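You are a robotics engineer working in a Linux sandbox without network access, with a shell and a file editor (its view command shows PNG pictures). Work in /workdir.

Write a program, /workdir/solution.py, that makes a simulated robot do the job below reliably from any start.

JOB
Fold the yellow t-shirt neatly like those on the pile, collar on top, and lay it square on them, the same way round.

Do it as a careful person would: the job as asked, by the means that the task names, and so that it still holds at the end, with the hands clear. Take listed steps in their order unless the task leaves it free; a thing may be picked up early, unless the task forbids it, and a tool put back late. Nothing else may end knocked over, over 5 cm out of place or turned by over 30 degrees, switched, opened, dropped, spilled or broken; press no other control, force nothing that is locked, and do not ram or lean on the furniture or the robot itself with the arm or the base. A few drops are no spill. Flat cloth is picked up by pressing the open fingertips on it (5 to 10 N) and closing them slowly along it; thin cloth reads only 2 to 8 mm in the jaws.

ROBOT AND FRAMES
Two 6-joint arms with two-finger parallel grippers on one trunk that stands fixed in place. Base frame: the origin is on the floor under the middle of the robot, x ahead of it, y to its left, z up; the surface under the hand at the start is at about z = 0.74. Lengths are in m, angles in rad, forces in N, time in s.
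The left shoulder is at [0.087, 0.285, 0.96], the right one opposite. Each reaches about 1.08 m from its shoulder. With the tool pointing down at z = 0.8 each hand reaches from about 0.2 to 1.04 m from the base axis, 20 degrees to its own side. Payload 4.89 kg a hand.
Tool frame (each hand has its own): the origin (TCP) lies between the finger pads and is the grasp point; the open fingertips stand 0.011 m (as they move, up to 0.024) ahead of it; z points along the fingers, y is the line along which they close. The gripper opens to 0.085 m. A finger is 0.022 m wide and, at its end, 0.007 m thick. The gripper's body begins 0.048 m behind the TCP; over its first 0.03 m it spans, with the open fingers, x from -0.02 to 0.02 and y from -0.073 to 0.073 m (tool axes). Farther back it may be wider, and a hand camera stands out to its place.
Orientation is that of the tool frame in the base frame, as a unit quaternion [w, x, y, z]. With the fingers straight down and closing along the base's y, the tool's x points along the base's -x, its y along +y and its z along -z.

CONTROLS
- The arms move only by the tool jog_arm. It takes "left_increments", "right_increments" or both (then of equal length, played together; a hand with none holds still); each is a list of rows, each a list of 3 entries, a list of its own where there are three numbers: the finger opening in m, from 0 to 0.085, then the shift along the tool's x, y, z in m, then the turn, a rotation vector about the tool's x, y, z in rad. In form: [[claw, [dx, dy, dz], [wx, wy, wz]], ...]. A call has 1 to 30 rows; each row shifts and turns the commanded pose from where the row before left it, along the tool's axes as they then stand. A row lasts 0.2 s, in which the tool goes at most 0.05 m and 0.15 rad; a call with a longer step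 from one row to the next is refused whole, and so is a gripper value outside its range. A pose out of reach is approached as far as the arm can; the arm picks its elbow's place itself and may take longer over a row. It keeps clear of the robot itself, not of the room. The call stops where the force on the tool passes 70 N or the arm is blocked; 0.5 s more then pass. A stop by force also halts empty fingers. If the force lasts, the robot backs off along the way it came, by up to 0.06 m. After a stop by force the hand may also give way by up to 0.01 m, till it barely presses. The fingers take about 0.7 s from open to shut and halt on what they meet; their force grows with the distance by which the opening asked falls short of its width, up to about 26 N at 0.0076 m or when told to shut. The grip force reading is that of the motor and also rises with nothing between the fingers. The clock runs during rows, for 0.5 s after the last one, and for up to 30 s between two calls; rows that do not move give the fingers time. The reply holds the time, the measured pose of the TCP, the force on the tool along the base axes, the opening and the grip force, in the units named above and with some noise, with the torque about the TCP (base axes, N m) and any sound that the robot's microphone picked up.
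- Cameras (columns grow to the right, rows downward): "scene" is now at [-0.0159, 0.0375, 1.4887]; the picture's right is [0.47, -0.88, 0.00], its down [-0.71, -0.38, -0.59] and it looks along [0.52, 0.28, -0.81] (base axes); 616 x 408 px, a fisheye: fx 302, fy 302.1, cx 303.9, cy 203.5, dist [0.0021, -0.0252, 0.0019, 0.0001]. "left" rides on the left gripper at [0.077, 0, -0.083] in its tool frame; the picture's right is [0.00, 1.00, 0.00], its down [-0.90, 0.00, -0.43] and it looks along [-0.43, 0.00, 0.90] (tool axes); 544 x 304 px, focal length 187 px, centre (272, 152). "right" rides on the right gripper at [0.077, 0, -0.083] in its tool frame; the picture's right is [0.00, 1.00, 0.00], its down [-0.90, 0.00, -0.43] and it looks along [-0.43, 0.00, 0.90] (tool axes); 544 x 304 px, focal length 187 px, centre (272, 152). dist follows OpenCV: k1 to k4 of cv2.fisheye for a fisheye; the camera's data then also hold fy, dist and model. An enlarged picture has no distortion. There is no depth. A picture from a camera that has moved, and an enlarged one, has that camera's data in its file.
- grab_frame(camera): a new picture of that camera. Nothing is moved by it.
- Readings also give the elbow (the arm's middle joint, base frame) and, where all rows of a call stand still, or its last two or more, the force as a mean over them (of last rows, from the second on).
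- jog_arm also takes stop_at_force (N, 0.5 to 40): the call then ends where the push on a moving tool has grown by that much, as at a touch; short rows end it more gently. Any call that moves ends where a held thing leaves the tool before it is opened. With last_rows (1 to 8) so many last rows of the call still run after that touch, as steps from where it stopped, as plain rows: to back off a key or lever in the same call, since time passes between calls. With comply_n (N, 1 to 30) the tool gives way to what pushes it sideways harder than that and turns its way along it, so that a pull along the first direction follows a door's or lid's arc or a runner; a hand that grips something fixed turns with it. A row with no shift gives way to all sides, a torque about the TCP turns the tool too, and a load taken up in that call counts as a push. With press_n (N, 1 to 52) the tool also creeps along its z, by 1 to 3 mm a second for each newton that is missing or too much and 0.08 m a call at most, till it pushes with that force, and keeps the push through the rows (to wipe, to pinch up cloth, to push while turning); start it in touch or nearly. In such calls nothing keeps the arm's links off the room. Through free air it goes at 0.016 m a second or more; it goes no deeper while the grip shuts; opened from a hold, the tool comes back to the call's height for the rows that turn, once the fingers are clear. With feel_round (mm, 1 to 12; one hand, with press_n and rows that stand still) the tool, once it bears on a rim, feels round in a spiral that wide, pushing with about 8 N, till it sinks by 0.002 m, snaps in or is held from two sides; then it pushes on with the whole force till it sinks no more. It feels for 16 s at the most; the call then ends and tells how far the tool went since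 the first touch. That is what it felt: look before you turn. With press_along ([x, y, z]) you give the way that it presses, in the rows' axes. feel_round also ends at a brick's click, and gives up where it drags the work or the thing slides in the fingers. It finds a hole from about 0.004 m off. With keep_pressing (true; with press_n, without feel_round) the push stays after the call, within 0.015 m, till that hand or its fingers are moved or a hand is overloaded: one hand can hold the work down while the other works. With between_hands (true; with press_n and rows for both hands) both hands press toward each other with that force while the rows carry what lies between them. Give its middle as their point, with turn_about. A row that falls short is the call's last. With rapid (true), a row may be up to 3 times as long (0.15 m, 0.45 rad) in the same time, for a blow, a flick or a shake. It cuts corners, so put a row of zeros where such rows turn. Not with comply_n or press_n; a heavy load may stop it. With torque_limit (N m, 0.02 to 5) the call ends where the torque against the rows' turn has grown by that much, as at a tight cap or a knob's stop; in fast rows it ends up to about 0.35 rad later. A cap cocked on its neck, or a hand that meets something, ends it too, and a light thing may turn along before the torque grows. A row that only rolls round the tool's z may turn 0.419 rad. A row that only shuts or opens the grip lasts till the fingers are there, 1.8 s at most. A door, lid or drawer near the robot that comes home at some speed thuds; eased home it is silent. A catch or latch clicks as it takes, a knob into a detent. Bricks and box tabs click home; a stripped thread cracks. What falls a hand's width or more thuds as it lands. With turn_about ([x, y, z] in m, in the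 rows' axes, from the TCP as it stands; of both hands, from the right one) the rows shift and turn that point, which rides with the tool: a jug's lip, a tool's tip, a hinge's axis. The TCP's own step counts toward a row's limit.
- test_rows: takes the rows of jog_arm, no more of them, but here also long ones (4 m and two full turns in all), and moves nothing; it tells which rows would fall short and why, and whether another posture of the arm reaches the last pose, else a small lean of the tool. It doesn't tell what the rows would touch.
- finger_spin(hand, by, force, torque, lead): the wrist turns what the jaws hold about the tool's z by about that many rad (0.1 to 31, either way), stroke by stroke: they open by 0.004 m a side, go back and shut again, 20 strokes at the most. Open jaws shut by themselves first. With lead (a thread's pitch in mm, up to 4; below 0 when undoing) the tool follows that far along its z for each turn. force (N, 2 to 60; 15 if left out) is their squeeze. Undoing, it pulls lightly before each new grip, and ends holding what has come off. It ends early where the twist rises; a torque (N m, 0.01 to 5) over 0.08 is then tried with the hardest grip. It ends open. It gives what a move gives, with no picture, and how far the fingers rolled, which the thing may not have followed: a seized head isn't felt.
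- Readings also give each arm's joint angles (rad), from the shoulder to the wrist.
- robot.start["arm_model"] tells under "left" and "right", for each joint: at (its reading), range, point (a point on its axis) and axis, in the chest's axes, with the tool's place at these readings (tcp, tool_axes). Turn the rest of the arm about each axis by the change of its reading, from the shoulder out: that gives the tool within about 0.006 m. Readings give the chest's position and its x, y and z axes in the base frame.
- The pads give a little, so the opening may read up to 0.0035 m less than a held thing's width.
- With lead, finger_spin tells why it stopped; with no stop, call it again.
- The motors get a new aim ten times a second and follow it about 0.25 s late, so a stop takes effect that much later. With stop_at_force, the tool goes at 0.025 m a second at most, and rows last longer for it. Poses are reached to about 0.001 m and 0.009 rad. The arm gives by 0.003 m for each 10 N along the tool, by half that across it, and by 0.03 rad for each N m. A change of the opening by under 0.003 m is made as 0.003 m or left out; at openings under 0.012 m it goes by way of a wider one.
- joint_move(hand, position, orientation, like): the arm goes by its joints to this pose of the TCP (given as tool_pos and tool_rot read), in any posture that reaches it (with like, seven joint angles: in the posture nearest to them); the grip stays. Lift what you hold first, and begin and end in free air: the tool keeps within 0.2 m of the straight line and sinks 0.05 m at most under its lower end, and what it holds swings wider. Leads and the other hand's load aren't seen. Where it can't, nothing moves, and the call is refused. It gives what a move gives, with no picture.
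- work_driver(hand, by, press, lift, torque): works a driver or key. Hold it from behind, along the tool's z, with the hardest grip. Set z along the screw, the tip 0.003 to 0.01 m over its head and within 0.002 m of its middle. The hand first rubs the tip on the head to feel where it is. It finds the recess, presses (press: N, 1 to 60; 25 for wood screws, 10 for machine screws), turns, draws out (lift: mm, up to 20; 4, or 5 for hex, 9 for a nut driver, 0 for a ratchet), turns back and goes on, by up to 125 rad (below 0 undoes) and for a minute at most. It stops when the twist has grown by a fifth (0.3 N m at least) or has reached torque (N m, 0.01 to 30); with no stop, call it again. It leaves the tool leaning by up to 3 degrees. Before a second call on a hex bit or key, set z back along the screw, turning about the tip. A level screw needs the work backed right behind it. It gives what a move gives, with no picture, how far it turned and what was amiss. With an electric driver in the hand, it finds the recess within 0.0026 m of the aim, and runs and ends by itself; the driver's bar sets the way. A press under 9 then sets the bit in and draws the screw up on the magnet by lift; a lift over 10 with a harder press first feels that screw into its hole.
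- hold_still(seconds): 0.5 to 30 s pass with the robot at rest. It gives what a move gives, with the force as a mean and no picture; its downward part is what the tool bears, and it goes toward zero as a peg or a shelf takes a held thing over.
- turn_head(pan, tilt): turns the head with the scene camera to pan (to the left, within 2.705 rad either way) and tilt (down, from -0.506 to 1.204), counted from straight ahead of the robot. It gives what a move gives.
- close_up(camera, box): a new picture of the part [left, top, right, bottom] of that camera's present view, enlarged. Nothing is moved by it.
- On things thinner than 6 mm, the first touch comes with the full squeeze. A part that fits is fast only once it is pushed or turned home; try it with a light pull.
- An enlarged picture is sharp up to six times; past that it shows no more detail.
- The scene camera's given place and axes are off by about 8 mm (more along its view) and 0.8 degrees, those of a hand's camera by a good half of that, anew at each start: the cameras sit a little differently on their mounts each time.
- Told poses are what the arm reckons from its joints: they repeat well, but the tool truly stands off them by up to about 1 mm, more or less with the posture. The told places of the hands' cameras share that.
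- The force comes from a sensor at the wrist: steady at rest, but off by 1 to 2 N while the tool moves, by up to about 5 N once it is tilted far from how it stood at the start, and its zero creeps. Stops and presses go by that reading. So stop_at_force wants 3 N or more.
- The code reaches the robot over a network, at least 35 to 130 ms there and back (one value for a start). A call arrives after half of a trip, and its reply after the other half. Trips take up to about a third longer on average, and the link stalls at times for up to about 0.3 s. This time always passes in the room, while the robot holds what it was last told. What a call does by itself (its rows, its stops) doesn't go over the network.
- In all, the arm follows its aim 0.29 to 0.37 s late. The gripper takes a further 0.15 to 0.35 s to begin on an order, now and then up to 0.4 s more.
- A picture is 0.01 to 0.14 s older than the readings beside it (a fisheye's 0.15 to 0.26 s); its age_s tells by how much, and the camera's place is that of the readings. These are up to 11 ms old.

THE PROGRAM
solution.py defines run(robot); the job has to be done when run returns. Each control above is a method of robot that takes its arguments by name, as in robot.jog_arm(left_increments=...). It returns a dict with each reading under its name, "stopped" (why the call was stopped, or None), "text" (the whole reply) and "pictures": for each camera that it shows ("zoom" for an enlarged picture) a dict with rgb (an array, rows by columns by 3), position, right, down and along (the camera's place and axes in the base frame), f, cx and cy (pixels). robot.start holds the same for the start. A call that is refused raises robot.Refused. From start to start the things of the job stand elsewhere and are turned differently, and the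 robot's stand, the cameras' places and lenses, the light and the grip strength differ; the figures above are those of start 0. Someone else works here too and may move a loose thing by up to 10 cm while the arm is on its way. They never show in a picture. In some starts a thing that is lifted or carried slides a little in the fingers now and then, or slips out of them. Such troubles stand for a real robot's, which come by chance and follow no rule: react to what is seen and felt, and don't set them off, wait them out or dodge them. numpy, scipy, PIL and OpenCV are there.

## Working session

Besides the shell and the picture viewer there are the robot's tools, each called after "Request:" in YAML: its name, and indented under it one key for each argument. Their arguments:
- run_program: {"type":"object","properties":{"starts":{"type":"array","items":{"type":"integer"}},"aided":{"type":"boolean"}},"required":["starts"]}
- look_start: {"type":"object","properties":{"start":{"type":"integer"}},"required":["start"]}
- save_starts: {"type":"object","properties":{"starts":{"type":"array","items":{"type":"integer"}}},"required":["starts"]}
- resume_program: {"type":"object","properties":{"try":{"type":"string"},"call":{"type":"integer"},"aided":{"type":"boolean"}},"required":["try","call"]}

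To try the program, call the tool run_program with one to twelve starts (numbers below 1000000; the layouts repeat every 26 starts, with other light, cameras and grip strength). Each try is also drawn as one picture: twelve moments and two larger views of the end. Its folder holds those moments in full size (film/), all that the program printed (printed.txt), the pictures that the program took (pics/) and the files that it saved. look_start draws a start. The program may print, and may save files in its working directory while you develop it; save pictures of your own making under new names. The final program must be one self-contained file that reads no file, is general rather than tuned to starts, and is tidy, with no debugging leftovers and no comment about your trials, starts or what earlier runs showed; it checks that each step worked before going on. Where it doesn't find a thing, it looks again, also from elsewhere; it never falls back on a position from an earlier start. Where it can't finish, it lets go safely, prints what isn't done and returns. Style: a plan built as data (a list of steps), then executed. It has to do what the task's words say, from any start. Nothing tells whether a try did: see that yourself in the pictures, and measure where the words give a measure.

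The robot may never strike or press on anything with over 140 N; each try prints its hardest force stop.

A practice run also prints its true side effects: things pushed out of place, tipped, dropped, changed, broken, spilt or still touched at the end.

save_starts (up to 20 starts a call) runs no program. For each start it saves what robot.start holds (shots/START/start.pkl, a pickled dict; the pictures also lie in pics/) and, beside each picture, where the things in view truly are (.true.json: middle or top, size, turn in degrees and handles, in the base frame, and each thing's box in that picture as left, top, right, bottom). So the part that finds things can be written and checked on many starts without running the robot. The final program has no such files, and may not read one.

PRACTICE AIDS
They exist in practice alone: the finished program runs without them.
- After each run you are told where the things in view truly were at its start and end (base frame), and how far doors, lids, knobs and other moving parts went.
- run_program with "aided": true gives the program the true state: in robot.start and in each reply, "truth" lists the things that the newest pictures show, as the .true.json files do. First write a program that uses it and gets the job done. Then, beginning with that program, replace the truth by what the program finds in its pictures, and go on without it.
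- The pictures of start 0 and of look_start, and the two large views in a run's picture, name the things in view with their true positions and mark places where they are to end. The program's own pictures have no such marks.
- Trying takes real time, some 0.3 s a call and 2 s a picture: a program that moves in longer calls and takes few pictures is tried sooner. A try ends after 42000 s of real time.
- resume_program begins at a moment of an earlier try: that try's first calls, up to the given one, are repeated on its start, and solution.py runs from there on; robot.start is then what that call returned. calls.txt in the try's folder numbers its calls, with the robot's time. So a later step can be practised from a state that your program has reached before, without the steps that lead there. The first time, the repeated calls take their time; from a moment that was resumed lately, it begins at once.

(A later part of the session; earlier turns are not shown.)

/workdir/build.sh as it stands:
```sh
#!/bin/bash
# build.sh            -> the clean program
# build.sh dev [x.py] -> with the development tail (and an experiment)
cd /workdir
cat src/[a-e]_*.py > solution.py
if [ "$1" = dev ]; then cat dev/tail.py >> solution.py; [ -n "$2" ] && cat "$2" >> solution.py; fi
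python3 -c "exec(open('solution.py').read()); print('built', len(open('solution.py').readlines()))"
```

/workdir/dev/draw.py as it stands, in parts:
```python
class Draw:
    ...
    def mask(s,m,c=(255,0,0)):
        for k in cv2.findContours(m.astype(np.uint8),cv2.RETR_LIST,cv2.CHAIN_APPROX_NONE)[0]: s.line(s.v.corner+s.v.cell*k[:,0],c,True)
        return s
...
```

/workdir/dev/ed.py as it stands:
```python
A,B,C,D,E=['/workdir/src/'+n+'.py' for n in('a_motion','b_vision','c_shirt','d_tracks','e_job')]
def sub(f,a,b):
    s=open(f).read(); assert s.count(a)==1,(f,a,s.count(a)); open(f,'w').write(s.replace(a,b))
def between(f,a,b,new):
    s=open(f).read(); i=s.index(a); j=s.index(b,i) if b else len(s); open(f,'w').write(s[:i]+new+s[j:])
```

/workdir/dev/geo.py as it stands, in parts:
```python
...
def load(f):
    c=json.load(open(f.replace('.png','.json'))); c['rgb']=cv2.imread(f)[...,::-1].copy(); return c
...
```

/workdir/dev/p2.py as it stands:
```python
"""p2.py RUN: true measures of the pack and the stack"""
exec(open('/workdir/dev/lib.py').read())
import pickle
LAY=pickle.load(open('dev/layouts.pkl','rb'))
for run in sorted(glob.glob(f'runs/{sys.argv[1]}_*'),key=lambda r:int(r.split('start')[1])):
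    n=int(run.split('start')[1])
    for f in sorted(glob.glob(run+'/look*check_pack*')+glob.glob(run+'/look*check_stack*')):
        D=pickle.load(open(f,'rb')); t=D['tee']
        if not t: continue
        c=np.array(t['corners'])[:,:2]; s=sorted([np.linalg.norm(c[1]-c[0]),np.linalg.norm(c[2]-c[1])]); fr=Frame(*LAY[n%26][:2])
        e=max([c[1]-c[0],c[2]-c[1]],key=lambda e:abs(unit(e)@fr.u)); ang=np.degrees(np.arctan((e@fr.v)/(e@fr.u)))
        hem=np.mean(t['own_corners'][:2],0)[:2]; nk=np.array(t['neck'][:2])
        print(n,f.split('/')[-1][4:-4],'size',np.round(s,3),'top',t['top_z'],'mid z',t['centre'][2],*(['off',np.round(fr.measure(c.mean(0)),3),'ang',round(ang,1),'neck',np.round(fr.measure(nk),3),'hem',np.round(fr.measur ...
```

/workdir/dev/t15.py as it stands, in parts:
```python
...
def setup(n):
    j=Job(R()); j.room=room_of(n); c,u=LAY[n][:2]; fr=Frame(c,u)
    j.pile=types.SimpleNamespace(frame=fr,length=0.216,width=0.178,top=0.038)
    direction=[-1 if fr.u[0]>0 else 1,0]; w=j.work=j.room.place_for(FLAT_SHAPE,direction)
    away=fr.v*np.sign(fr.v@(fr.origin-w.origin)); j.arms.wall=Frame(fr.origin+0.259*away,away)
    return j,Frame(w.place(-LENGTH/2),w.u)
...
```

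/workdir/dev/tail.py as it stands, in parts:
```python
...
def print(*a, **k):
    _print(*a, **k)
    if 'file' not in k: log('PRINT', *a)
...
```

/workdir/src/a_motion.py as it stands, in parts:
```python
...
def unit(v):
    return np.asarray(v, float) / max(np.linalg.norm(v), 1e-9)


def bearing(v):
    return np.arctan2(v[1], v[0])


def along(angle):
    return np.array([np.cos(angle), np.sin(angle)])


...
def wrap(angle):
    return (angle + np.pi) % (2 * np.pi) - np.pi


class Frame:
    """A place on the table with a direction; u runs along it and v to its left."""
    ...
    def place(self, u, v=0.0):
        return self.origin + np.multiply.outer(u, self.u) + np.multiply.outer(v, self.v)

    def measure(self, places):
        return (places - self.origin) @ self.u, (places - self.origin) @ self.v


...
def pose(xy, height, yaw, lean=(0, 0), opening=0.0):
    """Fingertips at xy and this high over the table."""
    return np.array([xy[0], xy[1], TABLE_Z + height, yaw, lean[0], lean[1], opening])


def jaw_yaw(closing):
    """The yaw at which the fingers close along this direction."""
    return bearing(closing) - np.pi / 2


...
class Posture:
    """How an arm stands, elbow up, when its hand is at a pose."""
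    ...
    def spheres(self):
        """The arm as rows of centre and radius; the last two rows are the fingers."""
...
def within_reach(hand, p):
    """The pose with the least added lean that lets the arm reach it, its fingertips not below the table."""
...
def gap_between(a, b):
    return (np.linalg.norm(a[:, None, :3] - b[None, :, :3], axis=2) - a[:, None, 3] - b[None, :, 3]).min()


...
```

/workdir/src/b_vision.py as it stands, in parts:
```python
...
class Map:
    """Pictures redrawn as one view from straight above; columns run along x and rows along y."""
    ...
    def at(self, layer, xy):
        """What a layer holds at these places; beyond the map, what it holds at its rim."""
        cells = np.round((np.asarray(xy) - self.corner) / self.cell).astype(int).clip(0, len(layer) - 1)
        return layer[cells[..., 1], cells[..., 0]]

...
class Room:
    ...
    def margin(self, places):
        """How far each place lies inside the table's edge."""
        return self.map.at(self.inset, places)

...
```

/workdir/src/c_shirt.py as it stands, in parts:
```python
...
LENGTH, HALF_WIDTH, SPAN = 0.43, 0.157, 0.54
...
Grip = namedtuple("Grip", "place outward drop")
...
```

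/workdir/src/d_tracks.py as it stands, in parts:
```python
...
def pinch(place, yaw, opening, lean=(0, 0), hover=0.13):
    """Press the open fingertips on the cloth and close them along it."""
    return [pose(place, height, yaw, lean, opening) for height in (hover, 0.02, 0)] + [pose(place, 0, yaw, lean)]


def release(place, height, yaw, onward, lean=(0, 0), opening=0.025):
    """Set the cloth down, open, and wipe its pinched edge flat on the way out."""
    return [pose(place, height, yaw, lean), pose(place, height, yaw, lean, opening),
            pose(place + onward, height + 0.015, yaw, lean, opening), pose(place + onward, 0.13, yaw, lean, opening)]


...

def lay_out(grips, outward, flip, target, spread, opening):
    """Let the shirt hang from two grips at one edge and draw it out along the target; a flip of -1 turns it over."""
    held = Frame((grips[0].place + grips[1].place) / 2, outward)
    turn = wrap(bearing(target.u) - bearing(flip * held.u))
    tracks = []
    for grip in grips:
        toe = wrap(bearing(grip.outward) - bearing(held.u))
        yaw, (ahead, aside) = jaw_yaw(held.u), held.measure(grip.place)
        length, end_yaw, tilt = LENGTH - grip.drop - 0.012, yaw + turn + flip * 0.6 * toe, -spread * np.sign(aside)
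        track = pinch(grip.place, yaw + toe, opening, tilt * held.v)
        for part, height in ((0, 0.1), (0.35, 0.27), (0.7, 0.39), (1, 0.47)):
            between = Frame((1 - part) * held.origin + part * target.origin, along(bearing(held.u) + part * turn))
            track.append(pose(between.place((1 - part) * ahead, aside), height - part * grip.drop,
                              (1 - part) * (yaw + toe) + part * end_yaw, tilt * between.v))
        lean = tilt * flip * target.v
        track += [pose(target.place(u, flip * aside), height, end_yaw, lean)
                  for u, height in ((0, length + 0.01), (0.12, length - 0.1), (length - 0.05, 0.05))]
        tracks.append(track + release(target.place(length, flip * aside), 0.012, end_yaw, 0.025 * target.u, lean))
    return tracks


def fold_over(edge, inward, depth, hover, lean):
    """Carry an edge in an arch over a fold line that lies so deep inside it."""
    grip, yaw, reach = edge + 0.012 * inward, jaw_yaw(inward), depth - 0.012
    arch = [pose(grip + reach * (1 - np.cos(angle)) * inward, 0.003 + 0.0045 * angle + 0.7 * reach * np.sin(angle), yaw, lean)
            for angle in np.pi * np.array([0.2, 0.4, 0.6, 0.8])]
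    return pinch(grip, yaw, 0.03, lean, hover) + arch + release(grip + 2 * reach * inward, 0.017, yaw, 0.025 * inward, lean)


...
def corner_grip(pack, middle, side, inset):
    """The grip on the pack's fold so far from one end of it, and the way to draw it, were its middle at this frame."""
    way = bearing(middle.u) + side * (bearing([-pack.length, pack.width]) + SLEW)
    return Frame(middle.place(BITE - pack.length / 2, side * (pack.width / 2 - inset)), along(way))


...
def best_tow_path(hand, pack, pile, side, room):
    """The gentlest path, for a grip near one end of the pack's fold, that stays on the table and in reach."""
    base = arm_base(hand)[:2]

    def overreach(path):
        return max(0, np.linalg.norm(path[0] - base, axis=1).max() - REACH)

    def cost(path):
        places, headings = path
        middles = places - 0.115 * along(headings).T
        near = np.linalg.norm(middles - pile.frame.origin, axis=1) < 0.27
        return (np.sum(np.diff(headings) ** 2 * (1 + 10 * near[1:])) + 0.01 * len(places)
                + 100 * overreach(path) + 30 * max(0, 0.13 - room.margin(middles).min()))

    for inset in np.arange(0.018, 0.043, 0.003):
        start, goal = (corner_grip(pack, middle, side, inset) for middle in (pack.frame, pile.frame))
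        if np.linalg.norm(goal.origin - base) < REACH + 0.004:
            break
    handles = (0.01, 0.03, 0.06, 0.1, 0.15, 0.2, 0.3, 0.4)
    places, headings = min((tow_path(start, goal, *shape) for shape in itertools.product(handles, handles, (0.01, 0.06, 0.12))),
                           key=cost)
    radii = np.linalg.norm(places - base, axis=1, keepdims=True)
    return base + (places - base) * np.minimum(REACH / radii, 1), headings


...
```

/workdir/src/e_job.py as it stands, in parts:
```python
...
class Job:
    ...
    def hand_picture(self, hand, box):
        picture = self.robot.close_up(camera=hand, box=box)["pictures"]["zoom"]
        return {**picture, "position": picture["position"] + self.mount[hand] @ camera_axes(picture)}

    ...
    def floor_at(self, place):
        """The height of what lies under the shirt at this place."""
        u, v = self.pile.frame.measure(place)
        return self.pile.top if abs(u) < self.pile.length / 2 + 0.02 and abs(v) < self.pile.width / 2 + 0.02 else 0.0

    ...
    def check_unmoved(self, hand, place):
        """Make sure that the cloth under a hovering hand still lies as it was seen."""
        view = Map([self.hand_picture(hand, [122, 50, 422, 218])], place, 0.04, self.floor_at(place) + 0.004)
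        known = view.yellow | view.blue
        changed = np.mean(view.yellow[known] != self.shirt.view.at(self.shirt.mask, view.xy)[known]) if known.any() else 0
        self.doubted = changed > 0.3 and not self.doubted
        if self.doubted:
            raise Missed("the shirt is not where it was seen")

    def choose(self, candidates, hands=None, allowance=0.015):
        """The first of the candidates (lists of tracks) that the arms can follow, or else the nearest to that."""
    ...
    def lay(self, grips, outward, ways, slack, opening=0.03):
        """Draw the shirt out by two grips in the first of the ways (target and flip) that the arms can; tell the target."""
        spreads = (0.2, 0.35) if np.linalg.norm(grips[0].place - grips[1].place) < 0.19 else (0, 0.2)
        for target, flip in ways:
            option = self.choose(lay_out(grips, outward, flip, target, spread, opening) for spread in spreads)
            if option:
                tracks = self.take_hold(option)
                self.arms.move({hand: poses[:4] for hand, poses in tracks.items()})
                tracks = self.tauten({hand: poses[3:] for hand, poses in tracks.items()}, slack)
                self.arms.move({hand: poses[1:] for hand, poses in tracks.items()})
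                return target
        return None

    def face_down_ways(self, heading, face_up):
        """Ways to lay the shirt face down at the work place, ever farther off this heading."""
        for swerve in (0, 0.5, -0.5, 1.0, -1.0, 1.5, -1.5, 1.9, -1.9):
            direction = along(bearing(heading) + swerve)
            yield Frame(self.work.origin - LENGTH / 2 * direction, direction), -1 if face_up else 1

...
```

```bash
cd /workdir; cat > dev/t20.py <<'EOF'
"""where can both hands stand in line? gap (mm) for left hand on side +1"""
exec(open('/workdir/dev/t15.py').read().split("if __name__")[0])
j,tg=setup(3); j.arms.wall=None
def gap(mid,th,w,h,shear,spread=0):
    f=Frame(mid,along(th)); best=-1
    for kl,kr in itertools.product((0,1,-1),repeat=2):
        P={hd:within_reach(hd,pose(f.place(0,s*w),h,jaw_yaw(f.u)+k*np.pi,-spread*s*f.v+np.array([0,-shear*s]),0.03)) for hd,s,k in(('left',1,kl),('right',-1,kr))}
        po=[Posture(a,p) for a,p in P.items()]
        if max(abs(q.roll) for q in po)>2.95: continue
        best=max(best,gap_between(*[q.spheres() for q in po]))
    return round(best*1000)
ys=np.arange(-0.2,0.41,0.1)
for x in (0.6,0.7):
 for h in (0,0.42):
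  for shear in (0,0.3,0.6):
    print('x',x,'h',h,'shear',shear,'y',ys.round(1))
    for th in (-1.2,-1.57,-1.9): print('   ',th,[gap([x,y],th,0.18,h,shear) for y in ys])
EOF
python3 dev/t20.py; grep -h "stopped in row" runs/032_*/log.txt | cut -c1-330 | head -5; python3 - <<'EOF'
import os; os.chdir('/workdir')
exec(open('/workdir/dev/t15.py').read().split("if __name__")[0])
for n in range(26):
    j,tg=setup(n); print(n,j.work.origin.round(2),j.work.u,j.pile.frame.origin.round(2),j.pile.frame.u.round(2),'near edge',[round(x,2) for x in np.arange(0.1,1.5,0.01)[np.flatnonzero(j.room.margin(np.c_[np.arange(0.1,1.5,0.01),np.zeros(140)])>0)[[0,-1]]]],'y',[round(x,2) for x in np.arange(-1.2,1.2,0.01)[np.flatnonzero(j.room.margin(np.c_[np.full(240,j.work.origin[0]),np.arange(-1.2,1.2,0.01)])>0)[[0,-1]]]])
EOF
```

```text
x 0.6 h 0 shear 0 y [-0.2 -0.1  0.   0.1  0.2  0.3  0.4]
    -1.2 [214, 204, 193, 165, 128, 93, 59]
    -1.57 [164, 110, 98, 91, 78, 56, 40]
    -1.9 [108, 40, 40, 64, 62, 60, 62]
x 0.6 h 0 shear 0.3 y [-0.2 -0.1  0.   0.1  0.2  0.3  0.4]
    -1.2 [273, 273, 273, 257, 201, 145, 94]
    -1.57 [244, 233, 204, 173, 131, 92, 64]
    -1.9 [173, 152, 135, 122, 101, 84, 73]
x 0.6 h 0 shear 0.6 y [-0.2 -0.1  0.   0.1  0.2  0.3  0.4]
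    -1.2 [316, 316, 316, 315, 261, 199, 150]
    -1.57 [271, 271, 271, 220, 189, 147, 101]
    -1.9 [216, 178, 178, 178, 159, 122, 90]
x 0.6 h 0.42 shear 0 y [-0.2 -0.1  0.   0.1  0.2  0.3  0.4]
    -1.2 [208, 189, 146, 94, 65, 10, -29]
    -1.57 [136, 134, 68, -2, -66, -70, -52]
    -1.9 [68, 66, -7, -65, -86, -57, -72]
x 0.6 h 0.42 shear 0.3 y [-0.2 -0.1  0.   0.1  0.2  0.3  0.4]
    -1.2 [265, 255, 196, 152, 104, 56, -7]
    -1.57 [216, 176, 115, 58, 3, -45, -72]
    -1.9 [130, 101, 29, -40, -53, -33, -38]
x 0.6 h 0.42 shear 0.6 y [-0.2 -0.1  0.   0.1  0.2  0.3  0.4]
    -1.2 [315, 309, 258, 201, 141, 78, 14]
    -1.57 [262, 212, 163, 119, 64, -4, -71]
    -1.9 [180, 141, 80, 33, -9, -32, -29]
x 0.7 h 0 shear 0 y [-0.2 -0.1  0.   0.1  0.2  0.3  0.4]
    -1.2 [196, 192, 163, 135, 110, 88, 69]
    -1.57 [128, 133, 68, 45, 43, 45, 42]
    -1.9 [55, 81, 25, 2, 25, 14, 65]
x 0.7 h 0 shear 0.3 y [-0.2 -0.1  0.   0.1  0.2  0.3  0.4]
    -1.2 [268, 273, 273, 236, 196, 155, 109]
    -1.57 [211, 216, 173, 141, 112, 87, 62]
    -1.9 [117, 145, 102, 84, 75, 72, 73]
x 0.7 h 0 shear 0.6 y [-0.2 -0.1  0.   0.1  0.2  0.3  0.4]
    -1.2 [316, 316, 316, 316, 265, 235, 178]
    -1.57 [260, 265, 266, 220, 203, 161, 116]
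    -1.9 [162, 175, 178, 175, 149, 124, 95]
x 0.7 h 0.42 shear 0 y [-0.2 -0.1  0.   0.1  0.2  0.3  0.4]
    -1.2 [198, 176, 161, 130, 83, 26, -14]
    -1.57 [117, 100, 97, 43, -20, -58, -76]
    -1.9 [51, 33, 45, 13, -19, -44, -56]
x 0.7 h 0.42 shear 0.3 y [-0.2 -0.1  0.   0.1  0.2  0.3  0.4]
    -1.2 [257, 257, 223, 160, 104, 57, 16]
    -1.57 [184, 180, 149, 79, 20, -38, -81]
    -1.9 [105, 97, 74, 20, -16, -31, -55]
x 0.7 h 0.42 shear 0.6 y [-0.2 -0.1  0.   0.1  0.2  0.3  0.4]
    -1.2 [306, 308, 257, 197, 141, 90, 39]
    -1.57 [249, 235, 179, 120, 63, 2, -54]
    -1.9 [164, 149, 104, 38, -15, -47, -51]
[  842]   #30 t=62.0 l:[0.955 0.168 1.147] F[-2.2, 0.3, -1.8] w0.0044 r:[0.474 0.164 1.148] F[3.3, 0.2, 0.3] w0.0039 stopped in row 1 (left hand): the arm was blocked (arm near the other arm); the commanded pose is now the measured one
[  842] PRINT While spreading the shirt: the move was stopped: stopped in row 1 (left hand): the arm was blocked (arm near the other arm); the commanded pose is now the measured one.
[ 2434]   #73 t=163.6 l:[0.951 0.168 1.147] F[-1.8, 0.6, -1.6] w0.0023 r:[0.472 0.164 1.149] F[2.2, 0.3, -0.2] w0.0039 stopped in row 1 (left hand): the arm was blocked (arm near the other arm); the commanded pose is now the measured one
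[ 2434] PRINT While spreading the shirt: the move was stopped: stopped in row 1 (left hand): the arm was blocked (arm near the other arm); the commanded pose is now the measured one.
[ 3094]   #104 t=228.4 l:[0.959 0.169 1.147] F[-1.9, 0.4, -1.7] w0.0028 r:[0.472 0.164 1.149] F[2.9, 0.0, -0.3] w0.0037 stopped in row 1 (left hand): the arm was blocked (arm near the other arm); the commanded pose is now the measured one
0 [0.75 0.  ] [-1.  0.] [ 0.7  -0.52] [1.   0.02] near edge [np.float64(0.5), np.float64(1.21)] y [np.float64(-0.79), np.float64(0.49)]
1 [0.58 0.  ] [-1.  0.] [ 0.44 -0.66] [1.   0.02] near edge [np.float64(0.26), np.float64(0.95)] y [np.float64(-0.93), np.float64(0.35)]
2 [ 0.67 -0.06] [-1.  0.] [ 1.14 -0.65] [0.69 0.72] near edge [np.float64(0.35), np.float64(1.19)] y [np.float64(-0.46), np.float64(0.33)]
3 [0.6 0. ] [-1.  0.] [ 0.55 -0.66] [1.   0.02] near edge [np.float64(0.35), np.float64(1.04)] y [np.float64(-0.91), np.float64(0.36)]
4 [0.58 0.  ] [-1.  0.] [ 0.5  -0.76] [1.   0.02] near edge [np.float64(0.3), np.float64(1.0)] y [np.float64(-1.2), np.float64(0.25)]
5 [0.65 0.  ] [-1.  0.] [ 0.6  -0.71] [1.   0.02] near edge [np.float64(0.4), np.float64(1.11)] y [np.float64(-0.99), np.float64(0.31)]
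6 [0.58 0.  ] [-1.  0.] [ 0.5  -0.66] [1.   0.02] near edge [np.float64(0.31), np.float64(0.98)] y [np.float64(-0.91), np.float64(0.35)]
7 [0.75 0.13] [-1.  0.] [ 0.7  -0.32] [1.   0.02] near edge [np.float64(0.5), np.float64(1.2)] y [np.float64(-0.57), np.float64(0.72)]
8 [0.67 0.08] [-1.  0.] [ 1.14 -0.51] [0.69 0.72] near edge [np.float64(0.36), np.float64(1.37)] y [np.float64(-0.3), np.float64(0.47)]
9 [0.7 0. ] [-1.  0.] [ 0.64 -0.72] [1.   0.02] near edge [np.float64(0.44), np.float64(1.14)] y [np.float64(-0.98), np.float64(0.32)]
10 [0.67 0.01] [-1.  0.] [ 1.14 -0.58] [0.69 0.72] near edge [np.float64(0.3), np.float64(1.31)] y [np.float64(-0.37), np.float64(0.4)]
11 [0.58 0.  ] [-1.  0.] [ 0.5  -0.76] [1.   0.02] near edge [np.float64(0.3), np.float64(0.99)] y [np.float64(-1.05), np.float64(0.26)]
12 [ 0.76 -0.13] [-1.  0.] [ 0.7  -0.91] [1.   0.02] near edge [np.float64(0.51), np.float64(1.23)] y [np.float64(-1.2), np.float64(0.1)]
13 [0.58 0.  ] [-1.  0.] [ 0.44 -0.62] [1.   0.02] near edge [np.float64(0.24), np.float64(0.92)] y [np.float64(-0.86), np.float64(0.41)]
14 [0.58 0.  ] [1. 0.] [0.8  0.72] [-1.   -0.02] near edge [np.float64(0.31), np.float64(0.99)] y [np.float64(-0.28), np.float64(1.0)]
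15 [0.58 0.  ] [-1.  0.] [ 0.44 -0.56] [1.   0.02] near edge [np.float64(0.26), np.float64(0.96)] y [np.float64(-0.86), np.float64(0.44)]
16 [0.58 0.  ] [1. 0.] [0.8  0.62] [-1.   -0.02] near edge [np.float64(0.29), np.float64(0.96)] y [np.float64(-0.39), np.float64(0.88)]
17 [0.58 0.  ] [-1.  0.] [ 0.5  -0.61] [1.   0.02] near edge [np.float64(0.3), np.float64(0.99)] y [np.float64(-0.88), np.float64(0.41)]
18 [0.58 0.  ] [-1.  0.] [ 0.5  -0.66] [1.   0.02] near edge [np.float64(0.3), np.float64(0.97)] y [np.float64(-0.92), np.float64(0.35)]
19 [0.66 0.15] [-1.  0.] [ 1.14 -0.44] [0.69 0.72] near edge [np.float64(0.42), np.float64(1.44)] y [np.float64(-0.23), np.float64(0.54)]
20 [0.71 0.  ] [-1.  0.] [ 0.64 -0.72] [1.   0.02] near edge [np.float64(0.46), np.float64(1.17)] y [np.float64(-1.0), np.float64(0.31)]
21 [0.58 0.  ] [1. 0.] [0.7  0.72] [-1.   -0.02] near edge [np.float64(0.2), np.float64(0.88)] y [np.float64(-0.3), np.float64(0.98)]
22 [0.61 0.  ] [-1.  0.] [ 0.55 -0.66] [1.   0.02] near edge [np.float64(0.35), np.float64(1.04)] y [np.float64(-0.94), np.float64(0.34)]
23 [0.58 0.  ] [-1.  0.] [ 0.44 -0.66] [1.   0.02] near edge [np.float64(0.25), np.float64(0.91)] y [np.float64(-0.91), np.float64(0.34)]
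24 [0.58 0.  ] [-1.  0.] [ 0.4  -0.62] [1.   0.02] near edge [np.float64(0.21), np.float64(0.88)] y [np.float64(-0.9), np.float64(0.38)]
25 [0.58 0.  ] [1. 0.] [0.76 0.66] [-1.   -0.02] near edge [np.float64(0.25), np.float64(0.95)] y [np.float64(-0.35), np.float64(0.95)]
```

```bash
cd /workdir; cp -r src dev/src_035; python3 - <<'EOF'
exec(open('dev/ed.py').read())
between(D,'def lay_out(','def fold_over','''def lay_out(grips, outward, flip, target, opening, spread, shear):
    """Let the shirt hang from two grips at one edge and draw it out along the target; a flip of -1 turns it over.

    To keep the arms apart, the hands lean toward each other by spread, and while they carry, along y by shear.
    """
    held = Frame((grips[0].place + grips[1].place) / 2, outward)
    turn = wrap(bearing(target.u) - bearing(flip * held.u))
    tracks = []
    for grip in grips:
        toe = wrap(bearing(grip.outward) - bearing(held.u))
        yaw, (ahead, aside) = jaw_yaw(held.u), held.measure(grip.place)
        length, end_yaw = LENGTH - grip.drop - 0.012, yaw + turn + flip * 0.6 * toe
        tilt, slant = -spread * np.sign(aside), np.array([0, shear * np.sign(aside)])
        track = pinch(grip.place, yaw + toe, opening, tilt * held.v)
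        for part, height in ((0, 0.1), (0.35, 0.27), (0.7, 0.39), (1, 0.47)):
            between = Frame((1 - part) * held.origin + part * target.origin, along(bearing(held.u) + part * turn))
            track.append(pose(between.place((1 - part) * ahead, aside), height - part * grip.drop,
                              (1 - part) * (yaw + toe) + part * end_yaw, tilt * between.v + slant))
        lean = tilt * flip * target.v
        track += [pose(target.place(u, flip * aside), height, end_yaw, lean + part * slant)
                  for u, height, part in ((0, length + 0.01, 1), (0.12, length - 0.1, 1), (length - 0.05, 0.05, 0.3))]
        tracks.append(track + release(target.place(length, flip * aside), 0.012, end_yaw, 0.025 * target.u, lean))
    return tracks


''')
sub(E,'''        for target, flip in ways:
            option = self.choose(lay_out(grips, outward, flip, target, spread, opening) for spread in spreads)
''','''        leans = [(spread, 0) for spread in spreads] + [(spreads[0], shear) for shear in (0.3, -0.3, 0.6, -0.6)]
        for target, flip in ways:
            option = self.choose(lay_out(grips, outward, flip, target, opening, *lean) for lean in leans)
''')
EOF
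cat > dev/t21.py <<'EOF'
"""how many lays bring a flat shirt to the work place, from any bearing and face?"""
exec(open('/workdir/dev/t15.py').read().split("if __name__")[0])
def one(n):
    j,tg=setup(n); out=[]; t0=time.time()
    class Stop(Exception): pass
    got=[]
    def th(o): got.append(o); raise Stop
    j.take_hold=th
    def lay(u,up,w):
        top=Frame(j.work.origin+0.215*u,u); last=[]
        def ways():
            for x in j.face_down_ways(j.work.u,up): last.append(x); yield x
        try: j.lay([Grip(top.place(-0.06,k*w),unit(top.u+0.35*k*top.v),0.05) for k in (1,-1)],u,ways(),0.07); return None
        except Stop: return last[-1][0].u
    for a,up,w in ((0,0,0.18),(0,0,0.135),(1.1,0,0.18),(-1.1,0,0.09),(3.14,1,0.18)):
        u=along(bearing(j.work.u)+np.pi+a); s=''
        for k in range(4):
            u=lay(u,up,w); up=0; w=max(w,0.135)
            if u is None: s+=' X'; break
            s+=' %.1f'%wrap(bearing(u)-bearing(j.work.u))
            if u@j.work.u>0.99: break
        out.append(s)
    return n,out,time.time()-t0
for r in Pool(2).imap(one,[int(a) for a in sys.argv[1:]] or range(26)): print(r[0],*['%-22s'%x for x in r[1]],round(r[2]),flush=True)
EOF
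cat dev/lib.py | head -20; ./build.sh; timeout 570 python3 dev/t21.py 0 1 2 7 12 14 19 21
```

```text
"""offline helpers: src/ plus loading and drawing"""
import sys,glob,json,os
sys.path.insert(0,'/workdir/dev')
for _f in sorted(glob.glob('/workdir/src/[a-y]_*.py')): exec(compile(open(_f).read(),_f,'exec'))
from geo import load
np.set_printoptions(precision=3,suppress=True,linewidth=170)
class Draw:
    def __init__(s,view,size=500,rgb=None):
        s.v=view; s.n=size; a=(view.rgb if rgb is None else rgb).clip(0,255).astype(np.uint8)
        s.k=size/len(a); s.im=np.ascontiguousarray(cv2.resize(a.transpose(1,0,2)[::-1,::-1],(size,size),interpolation=cv2.INTER_CUBIC))
    def px(s,p):
        q=((np.asarray(p)[...,:2]-s.v.corner)/s.v.cell+0.5)*s.k
        return np.round(np.stack([s.n-q[...,1],s.n-q[...,0]],-1)-0.5).astype(np.int32)
    def dot(s,p,c=(255,0,0),r=3,t=None):
        cv2.circle(s.im,tuple(map(int,s.px(p))),r,c,-1)
        if t is not None: cv2.putText(s.im,str(t),tuple(map(int,s.px(p)+4)),0,0.45,c,1)
        return s
    def line(s,ps,c=(255,0,0),closed=False): cv2.polylines(s.im,[s.px(np.array(ps))],closed,c,1); return s
    def mask(s,m,c=(255,0,0)):
        for k in cv2.findContours(m.astype(np.uint8),cv2.RETR_LIST,cv2.CHAIN_APPROX_NONE)[0]: s.line(s.v.corner+s.v.cell*k[:,0],c,True)
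built 1378
0  1.0 0.0                1.0 0.0                -1.0 0.0               1.0 0.0                1.0 0.0               15
1  1.5 0.0                1.0 0.0                -1.5 0.0               1.0 0.0                1.5 0.0               15
2  1.0 0.0                1.0 0.0                1.5 0.0                1.0 0.0                1.0 0.0               14
7  -1.0 0.0               1.5 0.0                X                      1.5 0.0                -1.0 0.0              23
12  -1.9 0.0               -1.5 0.0               0.0                    1.5 0.0                -1.9 0.0              22
14  1.5 0.0                1.5 0.0                0.0                    0.0                    1.5 0.0               9
19  -1.0 0.0               1.0 0.0                -1.0 0.0               0.0                    -1.0 0.0              12
21  1.5 0.0                1.5 0.0                0.0                    0.0                    1.5 0.0               9
```

```bash
cd /workdir; python3 - <<'EOF'
exec(open('dev/ed.py').read())
sub(E,"for swerve in (0, 0.5, -0.5, 1.0, -1.0, 1.5, -1.5, 1.9, -1.9):","for swerve in (0, 0.5, -0.5, 1.4, -1.4, 1.0, -1.0, 1.9, -1.9):")
EOF
(timeout 500 python3 dev/mock.py 12 > /tmp/m12.txt 2>&1 &); tail -n 12 runs/032_start58/log.txt | cut -c1-260; ls runs/032_start58/pics | tail -n 6; python3 dev/p2.py 032; cat dev/mine.py
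```

```text
[ 3128]   #105 t=223.5 l:[0.359 0.309 1.024] F[0.5, -0.1, -0.1] w0.0252 r:[ 0.488 -0.661  1.158] F[1.0, 0.9, -0.2] w0.0852 
[ 3129] PILE [ 0.49  -0.663] [1.    0.021] 0.215 0.178 0.042 [0.802 0.065] {'folded red t-shirt': {'name': 'folded red t-shirt', 'centre': [0.495, -0.665, 0.771], 'size': [0.189, 0.229, 0.021], 'yaw': -89.0, 'tilt': 0, 'foot_top_z': [0.761, 0.782]}, 'folded te
[ 3129] STEP find the shirt neatly folded call 106
[ 3137]   #107 t=226.8 l:[0.68  0.019 1.113] F[0.1, 0.5, 0.0] w0.0852 r:[ 0.359 -0.31   1.022] F[0.8, -0.1, 0.6] w0.0852 
[ 3138] LOOK 11 call 108 area 0.034 {'name': 'yellow t-shirt', 'centre': [0.667, 0.021, 0.754], 'corners': [[0.574, 0.106, 0.762], [0.588, -0.077, 0.742], [0.794, -0.052, 0.744], [0.783, 0.112, 0.746]], 'top_z': 0.777, 'own_corners': [[0.783, 0.053, 0.756], [0
[ 3138] PACK {'frame': (array([0.678, 0.017]), array([0.999, 0.045])), 'length': 0.212, 'width': 0.174, 'sticking_out': 0.004, 'fill': 0.95}
[ 3138] STEP draw it onto the pile call 108
[ 3139] PERFORM {'right': array([ 0.556, -0.086,  0.763, -0.923,  0.718,  0.543,  0.045])}
[ 3146]   #109 t=230.2 l:[0.361 0.31  1.025] F[0.3, 0.7, 0.6] w0.0852 r:[ 0.542 -0.098  0.876] F[1.8, -1.8, -1.2] w0.0452 
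[ 3148] PRINT Could not draw it onto the pile: the shirt is not where it was seen.
[ 3150]   #111 t=231.6 l:[0.361 0.31  1.025] F[0.4, 0.1, 0.4] w0.0852 r:[ 0.542 -0.098  0.934] F[1.3, -1.4, -1.1] w0.0452 
[ 3150] PRINT Not done: draw it onto the pile; find it square on the pile; take the hands clear.
133_zoom.json
133_zoom.png
135_zoom.json
135_zoom.png
137_zoom.json
137_zoom.png
52 11_check_pack size [0.136 0.222] top 0.78 mid z 0.754
52 12_check_stack size [0.177 0.232] top 0.818 mid z 0.794 off [ 0.011 -0.004] ang 6.4 neck [ 0.059 -0.013] hem [ 0.108 -0.01 ]
58 11_check_pack size [0.184 0.208] top 0.777 mid z 0.754
61 12_check_pack size [0.177 0.211] top 0.781 mid z 0.753
61 13_check_stack size [0.183 0.216] top 0.818 mid z 0.793 off [ 0.014 -0.002] ang 1.1 neck [0.079 0.004] hem [0.124 0.   ]
66 13_check_pack size [0.185 0.201] top 0.782 mid z 0.753
66 14_check_stack size [0.18  0.202] top 0.813 mid z 0.793 off [-0.004 -0.009] ang -5.3 neck [ 0.088 -0.005] hem [ 0.099 -0.006]
69 10_check_pack size [0.182 0.203] top 0.782 mid z 0.753
69 11_check_stack size [0.169 0.213] top 0.817 mid z 0.793 off [ 0.013 -0.006] ang 0.3 neck [ 0.081 -0.025] hem [ 0.113 -0.014]
71 10_check_pack size [0.171 0.215] top 0.785 mid z 0.754
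71 11_check_stack size [0.173 0.221] top 0.828 mid z 0.796 off [ 0.013 -0.003] ang 1.9 neck [ 0.072 -0.02 ] hem [0.11  0.004]
"""annotated thumbnails of every look of a run: mine.py run [first last] ; cached in dev/cache"""
exec(open('/workdir/dev/lib.py').read())
import pickle,re
from numpy import array
def looks(run):
    out={}; cur=None
    for l in open(run+'/log.txt'):
        m=re.match(r'\[ *\d+\] LOOK (\d+)',l)
        if m: cur=int(m.group(1)); out[cur]={'file':glob.glob(f'{run}/look{cur:02d}_*.pkl')[0],'act':None,'note':''}
        elif cur and 'PERFORM' in l and out[cur]['act'] is None: out[cur]['act']=eval(re.sub(r'\s+',' ',l.split('PERFORM')[1]))
        elif cur and ' LAY ' in l: out[cur]['note']+=l.split(' LAY ')[1].split()[0][7:]+' '
        elif cur and 'PRINT' in l: out[cur]['note']+=l.split(':')[-1].strip()[:28]
    return out
def shirt_of(D,half=0.4):
    v=Map(D['pictures'],D['middle'],half,D['args'][1]); cloth=v.yellow
    if True:
        top=largest_patch(v.grown(v.grown(v.blue,0.2),-0.2)); cloth=cloth&v.grown(top|~v.seen,0.02)
    return Shirt(v,largest_patch(cloth))
if __name__=='__main__':
    run=sys.argv[1]; a,b=(int(x) for x in sys.argv[2:4]) if len(sys.argv)>3 else (0,999); ims=[]
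    for k,L in looks(run).items():
        if not a<=k<=b: continue
        D=pickle.load(open(L['file'],'rb')); s=shirt_of(D); C=s.collar()
        d=Draw(Map(D['pictures'],D['middle'],0.28),236); t=D['tee']
        if t: d.dot(t['neck'],(0,0,255),2); [d.dot(p,(0,128,0) if j<2 else (255,0,255),2) for j,p in enumerate(t['own_corners'])]
        d.text(f"{k} {t and t['lies_open']}",0)
        if C:
            S=Spread(s,C.frame); d.line([s.outline[C.ends[1]],s.outline[C.ends[-1]]],(255,0,0)); d.text(f"{'up' if C.face_up else 'dn'} {'free %.1f'%S.flaw() if S.drawn_out else ''}",1)
        for h,p in (L['act'] or {}).items(): d.dot(p[:2],(255,0,0),3)
        if L['note']: d.text(L['note'],13)
        ims.append(d)
    sheet(ims,8)
```

```bash
cd /workdir; cat > dev/t22.py <<'EOF'
__name__='x'; exec(open('/workdir/dev/mine.py').read())
run='runs/032_start58'; D=pickle.load(open(glob.glob(run+'/look11*')[0],'rb')); p=load(run+'/pics/137_zoom.png')
pl=np.array([0.594,-0.058]); a=Map([p],pl,0.04); b=Map(D['pictures'],pl,0.04,0.016); c=Map([p],pl,0.04,0.016)
print(a.yellow.mean(),a.blue.mean(),b.yellow.mean(),c.yellow.mean())
im=cv2.resize(p['rgb'],(712,400)); cv2.imwrite('dev/v.png',np.hstack([im,Draw(a,400).mask(a.yellow).mask(a.blue,(0,0,255)).im,Draw(b,400).im])[...,::-1])
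EOF
python3 dev/t22.py; cat /tmp/m12.txt
```

```text
0.12962962962962962 0.2270233196159122 0.3559670781893004 0.2109053497942387
   pile t=4
drag_by_flap t=25
lay t=51
lay t=76
lay t=102
   spread t=107
fold_in t=117
   left t=117
   left? t=122
fold_in t=133
   right t=133
   right? t=139
   strip? t=139
   top t=147
   pile? t=152
   pack? t=156
   stack t=172
   stack? t=175
   clear t=178
Done: the folded shirt lies on the pile.
```

View /workdir/dev/v.png

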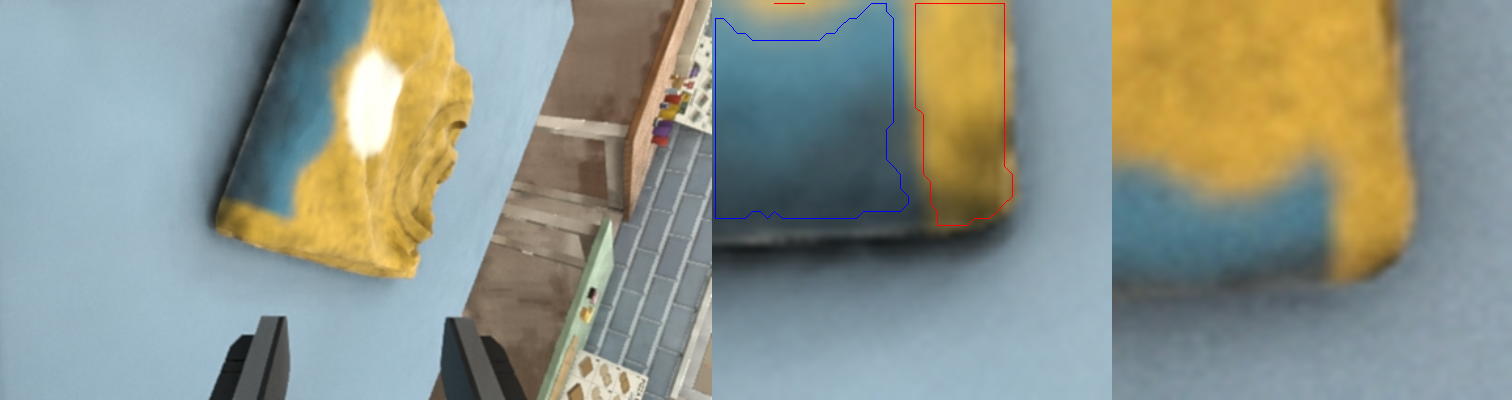

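```bash
cd /workdir; python3 - <<'EOF'
exec(open('dev/ed.py').read())
sub(E,'''        view = Map([self.hand_picture(hand, [122, 50, 422, 218])], place, 0.04, self.floor_at(place) + 0.004)
        known = view.yellow | view.blue
        changed = np.mean(view.yellow[known] != self.shirt.view.at(self.shirt.mask, view.xy)[known]) if known.any() else 0
''','''        before = self.shirt.view
        view = Map([self.hand_picture(hand, [122, 50, 422, 218])], place, 0.12, before.height)
        known = (view.yellow | view.blue) & (np.linalg.norm(view.xy - place, axis=2) < 0.045)
        changed = np.mean(view.yellow[known] != before.at(before.yellow, view.xy[known])) if known.any() else 0
''')
sub(D,'''    for inset in np.arange(0.018, 0.043, 0.003):
        start, goal = (corner_grip(pack, middle, side, inset) for middle in (pack.frame, pile.frame))
''','''    aim = Frame(pile.frame.place(-0.006, -0.003 * side), pile.frame.u)  # the pack spreads that way when it is let go
    for inset in np.arange(0.018, 0.043, 0.003):
        start, goal = (corner_grip(pack, middle, side, inset) for middle in (pack.frame, aim))
''')
EOF
cat > dev/e9.py <<'EOF'
ROUNDS, SETBACKS = 10, 1
EOF
./build.sh dev dev/e9.py
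```

```text
built 1467
```

Request:
run_program:
  starts: [78,79,80,82,84,85,86,87,90,92,94,98]
  aided: true

```text
start 78: the program ran to its end; ended at 376 s after 170 calls; force stops 0; side effects: none; picture: runs/036_start78/film.png
truly, at the start (base frame, m): yellow t-shirt middle [0.766, 0.18, 0.774], its own corners (two of the hem, then the upper outer ends) [[0.749, 0.148, 0.741], [0.75, 0.207, 0.741], [0.722, 0.27, 0.741], [0.817, 0.136, 0.741]], the middle of its top edge [0.763, 0.211, 0.803], 18% lying open
truly, at the end (base frame, m): yellow t-shirt middle [0.686, -0.51, 0.793], its own corners (two of the hem, then the upper outer ends) [[0.812, -0.476, 0.797], [0.796, -0.541, 0.787], [0.611, -0.538, 0.798], [0.692, -0.523, 0.786]], the middle of its top edge [0.788, -0.517, 0.791], 29% lying open
While spreading the shirt: the right hand fell short.
Could not find the left fold straight: the folded side is crooked.
Offset [-0.001  0.011  0.06   0.225  0.188  0.874  0.019]
Done: the folded shirt lies on the pile.

start 79: the program ran to its end; ended at 241 s after 100 calls; force stops 0; side effects: none; picture: runs/036_start79/film.png
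truly, at the start (base frame, m): yellow t-shirt middle [0.523, 0.015, 0.774], its own corners (two of the hem, then the upper outer ends) [[0.492, -0.005, 0.741], [0.521, 0.047, 0.741], [0.525, 0.115, 0.741], [0.547, -0.047, 0.741]], the middle of its top edge [0.534, 0.044, 0.803], 17% lying open
truly, at the end (base frame, m): yellow t-shirt middle [0.426, -0.664, 0.794], its own corners (two of the hem, then the upper outer ends) [[0.552, -0.637, 0.792], [0.541, -0.695, 0.792], [0.437, -0.615, 0.809], [0.375, -0.679, 0.794]], the middle of its top edge [0.514, -0.654, 0.788], 29% lying open; folded red t-shirt middle [0.445, -0.665, 0.771], turned -89.0 degrees
Offset [-0.    -0.    -0.02   0.217  0.18   0.28   0.005]
Done: the folded shirt lies on the pile.

start 80: the program ran to its end; ended at 219 s after 89 calls; force stops 0; side effects: none; picture: runs/036_start80/film.png
truly, at the start (base frame, m): yellow t-shirt middle [0.696, -0.197, 0.774], its own corners (two of the hem, then the upper outer ends) [[0.702, -0.233, 0.741], [0.667, -0.185, 0.741], [0.606, -0.153, 0.741], [0.763, -0.201, 0.741]], the middle of its top edge [0.675, -0.175, 0.803], 17% lying open
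truly, at the end (base frame, m): yellow t-shirt middle [1.121, -0.656, 0.795], its own corners (two of the hem, then the upper outer ends) [[1.171, -0.56, 0.796], [1.232, -0.599, 0.796], [1.103, -0.614, 0.799], [1.106, -0.658, 0.805]], the middle of its top edge [1.18, -0.598, 0.787], 27% lying open
Offset [-0.007  0.013  0.064  0.218  0.192  0.487  0.023]
Done: the folded shirt lies on the pile.

start 82: the program ran to its end; ended at 191 s after 87 calls; force stops 0; side effects: none; picture: runs/036_start82/film.png
truly, at the start (base frame, m): yellow t-shirt middle [0.588, -0.145, 0.774], its own corners (two of the hem, then the upper outer ends) [[0.564, -0.172, 0.741], [0.579, -0.115, 0.741], [0.566, -0.047, 0.741], [0.627, -0.199, 0.741]], the middle of its top edge [0.592, -0.114, 0.803], 17% lying open
truly, at the end (base frame, m): yellow t-shirt middle [0.471, -0.761, 0.794], its own corners (two of the hem, then the upper outer ends) [[0.6, -0.709, 0.795], [0.571, -0.781, 0.794], [0.491, -0.72, 0.798], [0.423, -0.762, 0.787]], the middle of its top edge [0.561, -0.757, 0.787], 27% lying open
Offset [-0.008  0.004  0.046  0.219  0.182  0.802  0.014]
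Done: the folded shirt lies on the pile.

start 84: the program ran to its end; ended at 203 s after 89 calls; force stops 0; side effects: none; picture: runs/036_start84/film.png
truly, at the start (base frame, m): yellow t-shirt middle [0.563, 0.04, 0.774], its own corners (two of the hem, then the upper outer ends) [[0.545, 0.008, 0.741], [0.547, 0.067, 0.741], [0.52, 0.13, 0.741], [0.613, -0.004, 0.741]], the middle of its top edge [0.56, 0.071, 0.803], 17% lying open
truly, at the end (base frame, m): yellow t-shirt middle [0.477, -0.66, 0.793], its own corners (two of the hem, then the upper outer ends) [[0.589, -0.622, 0.791], [0.581, -0.695, 0.795], [0.467, -0.648, 0.79], [0.481, -0.699, 0.788]], the middle of its top edge [0.562, -0.666, 0.787], 28% lying open
Offset [-0.005  0.004  0.005  0.217  0.186  0.303  0.007]
Done: the folded shirt lies on the pile.

start 85: the program ran to its end; ended at 634 s after 254 calls; force stops 0; side effects: none; picture: runs/036_start85/film.png
truly, at the start (base frame, m): yellow t-shirt middle [0.717, 0.376, 0.774], its own corners (two of the hem, then the upper outer ends) [[0.691, 0.35, 0.741], [0.709, 0.406, 0.741], [0.699, 0.474, 0.741], [0.753, 0.319, 0.741]], the middle of its top edge [0.722, 0.406, 0.803], 18% lying open
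truly, at the end (base frame, m): yellow t-shirt middle [0.827, 0.159, 0.745], its own corners (two of the hem, then the upper outer ends) [[1.001, -0.064, 0.759], [0.766, 0.1, 0.758], [0.829, 0.436, 0.748], [0.689, -0.028, 0.75]], the middle of its top edge [0.682, 0.232, 0.742], 67% lying open; folded red t-shirt middle [0.695, -0.315, 0.771], turned -89.0 degrees; folded teal t-shirt middle [0.705, -0.311, 0.75], turned -91.0 degrees
Could not spread the shirt flat and face down: the shirt would not lie flat.
Could not spread the shirt flat and face down: the shirt would not lie flat.
Not done: spread the shirt flat and face down; fold the left side in; find the left fold straight; fold the right side in; find the right fold straight; find the strip even; fold the collar down to the hem; find the pile again; find the shirt neatly folded; draw it onto the pile; find it square on the pile; take the hands clear.

start 86: the program ran to its end; ended at 286 s after 123 calls; force stops 0; side effects: none; picture: runs/036_start86/film.png
truly, at the start (base frame, m): yellow t-shirt middle [0.665, -0.011, 0.774], its own corners (two of the hem, then the upper outer ends) [[0.657, -0.046, 0.741], [0.643, 0.011, 0.741], [0.599, 0.064, 0.741], [0.726, -0.04, 0.741]], the middle of its top edge [0.654, 0.018, 0.803], 17% lying open
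truly, at the end (base frame, m): yellow t-shirt middle [1.048, -0.054, 0.755], its own corners (two of the hem, then the upper outer ends) [[1.019, 0.071, 0.754], [1.061, 0.048, 0.757], [1.051, -0.015, 0.767], [1.079, -0.075, 0.749]], the middle of its top edge [1.024, 0.024, 0.76], 26% lying open
Could not draw it onto the pile: the right hand fell short.
Could not draw it onto the pile: the arms cannot do that there.
Not done: draw it onto the pile; find it square on the pile; take the hands clear.

start 87: the program ran to its end; ended at 210 s after 90 calls; force stops 0; side effects: none; picture: runs/036_start87/film.png
truly, at the start (base frame, m): yellow t-shirt middle [0.705, -0.012, 0.774], its own corners (two of the hem, then the upper outer ends) [[0.697, -0.048, 0.741], [0.681, 0.01, 0.741], [0.637, 0.062, 0.741], [0.765, -0.04, 0.741]], the middle of its top edge [0.693, 0.017, 0.803], 17% lying open
truly, at the end (base frame, m): yellow t-shirt middle [0.624, -0.714, 0.794], its own corners (two of the hem, then the upper outer ends) [[0.736, -0.666, 0.795], [0.744, -0.734, 0.798], [0.627, -0.685, 0.793], [0.633, -0.763, 0.79]], the middle of its top edge [0.715, -0.719, 0.797], 27% lying open
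Offset [-0.005  0.001  0.001  0.211  0.18   0.46   0.009]
Done: the folded shirt lies on the pile.

start 90: the program ran to its end; ended at 229 s after 97 calls; force stops 0; side effects: none; picture: runs/036_start90/film.png
truly, at the start (base frame, m): yellow t-shirt middle [0.701, -0.233, 0.774], its own corners (two of the hem, then the upper outer ends) [[0.683, -0.265, 0.741], [0.684, -0.206, 0.741], [0.656, -0.143, 0.741], [0.751, -0.277, 0.741]], the middle of its top edge [0.697, -0.202, 0.803], 18% lying open
truly, at the end (base frame, m): yellow t-shirt middle [0.671, -0.903, 0.792], its own corners (two of the hem, then the upper outer ends) [[0.794, -0.848, 0.792], [0.801, -0.922, 0.794], [0.67, -0.878, 0.791], [0.665, -0.911, 0.787]], the middle of its top edge [0.757, -0.915, 0.791], 28% lying open
Offset [-0.007  0.009  0.074  0.214  0.18   0.42   0.02 ]
Done: the folded shirt lies on the pile.

start 92: the program ran to its end; ended at 201 s after 88 calls; force stops 0; side effects: none; picture: runs/036_start92/film.png
truly, at the start (base frame, m): yellow t-shirt middle [0.729, 0.1, 0.774], its own corners (two of the hem, then the upper outer ends) [[0.758, 0.123, 0.741], [0.734, 0.068, 0.741], [0.737, 0.0, 0.741], [0.7, 0.16, 0.741]], the middle of its top edge [0.721, 0.07, 0.803], 17% lying open
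truly, at the end (base frame, m): yellow t-shirt middle [0.82, 0.719, 0.793], its own corners (two of the hem, then the upper outer ends) [[0.704, 0.691, 0.792], [0.698, 0.761, 0.793], [0.822, 0.668, 0.795], [0.83, 0.743, 0.788]], the middle of its top edge [0.731, 0.732, 0.791], 29% lying open
Offset [ 0.003 -0.005 -0.031  0.222  0.183  0.161  0.009]
Done: the folded shirt lies on the pile.

start 94: the program ran to its end; ended at 220 s after 96 calls; force stops 0; side effects: none; picture: runs/036_start94/film.png
truly, at the start (base frame, m): yellow t-shirt middle [0.779, 0.001, 0.774], its own corners (two of the hem, then the upper outer ends) [[0.805, 0.027, 0.741], [0.788, -0.029, 0.741], [0.798, -0.097, 0.741], [0.743, 0.057, 0.741]], the middle of its top edge [0.774, -0.029, 0.803], 17% lying open
truly, at the end (base frame, m): yellow t-shirt middle [0.82, 0.618, 0.793], its own corners (two of the hem, then the upper outer ends) [[0.693, 0.586, 0.793], [0.712, 0.656, 0.795], [0.811, 0.569, 0.794], [0.835, 0.615, 0.787]], the middle of its top edge [0.728, 0.613, 0.787], 29% lying open
Offset [-0.    -0.006 -0.058  0.218  0.18   0.336  0.014]
Done: the folded shirt lies on the pile.

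start 98: the program ran to its end; ended at 311 s after 126 calls; force stops 0; side effects: none; picture: runs/036_start98/film.png
truly, at the start (base frame, m): yellow t-shirt middle [0.739, -0.084, 0.774], its own corners (two of the hem, then the upper outer ends) [[0.72, -0.116, 0.741], [0.724, -0.057, 0.741], [0.698, 0.007, 0.741], [0.788, -0.13, 0.741]], the middle of its top edge [0.737, -0.054, 0.803], 17% lying open
truly, at the end (base frame, m): yellow t-shirt middle [0.638, -0.714, 0.793], its own corners (two of the hem, then the upper outer ends) [[0.75, -0.708, 0.798], [0.749, -0.741, 0.796], [0.647, -0.691, 0.801], [0.643, -0.765, 0.79]], the middle of its top edge [0.733, -0.718, 0.799], 26% lying open
While spreading the shirt: the move was stopped: stopped in row 1 (right hand): the held thing left the tool; the commanded pose is now the measured one.
Offset [ 0.005 -0.    -0.08   0.208  0.177  0.702  0.02 ]
Done: the folded shirt lies on the pile.
```

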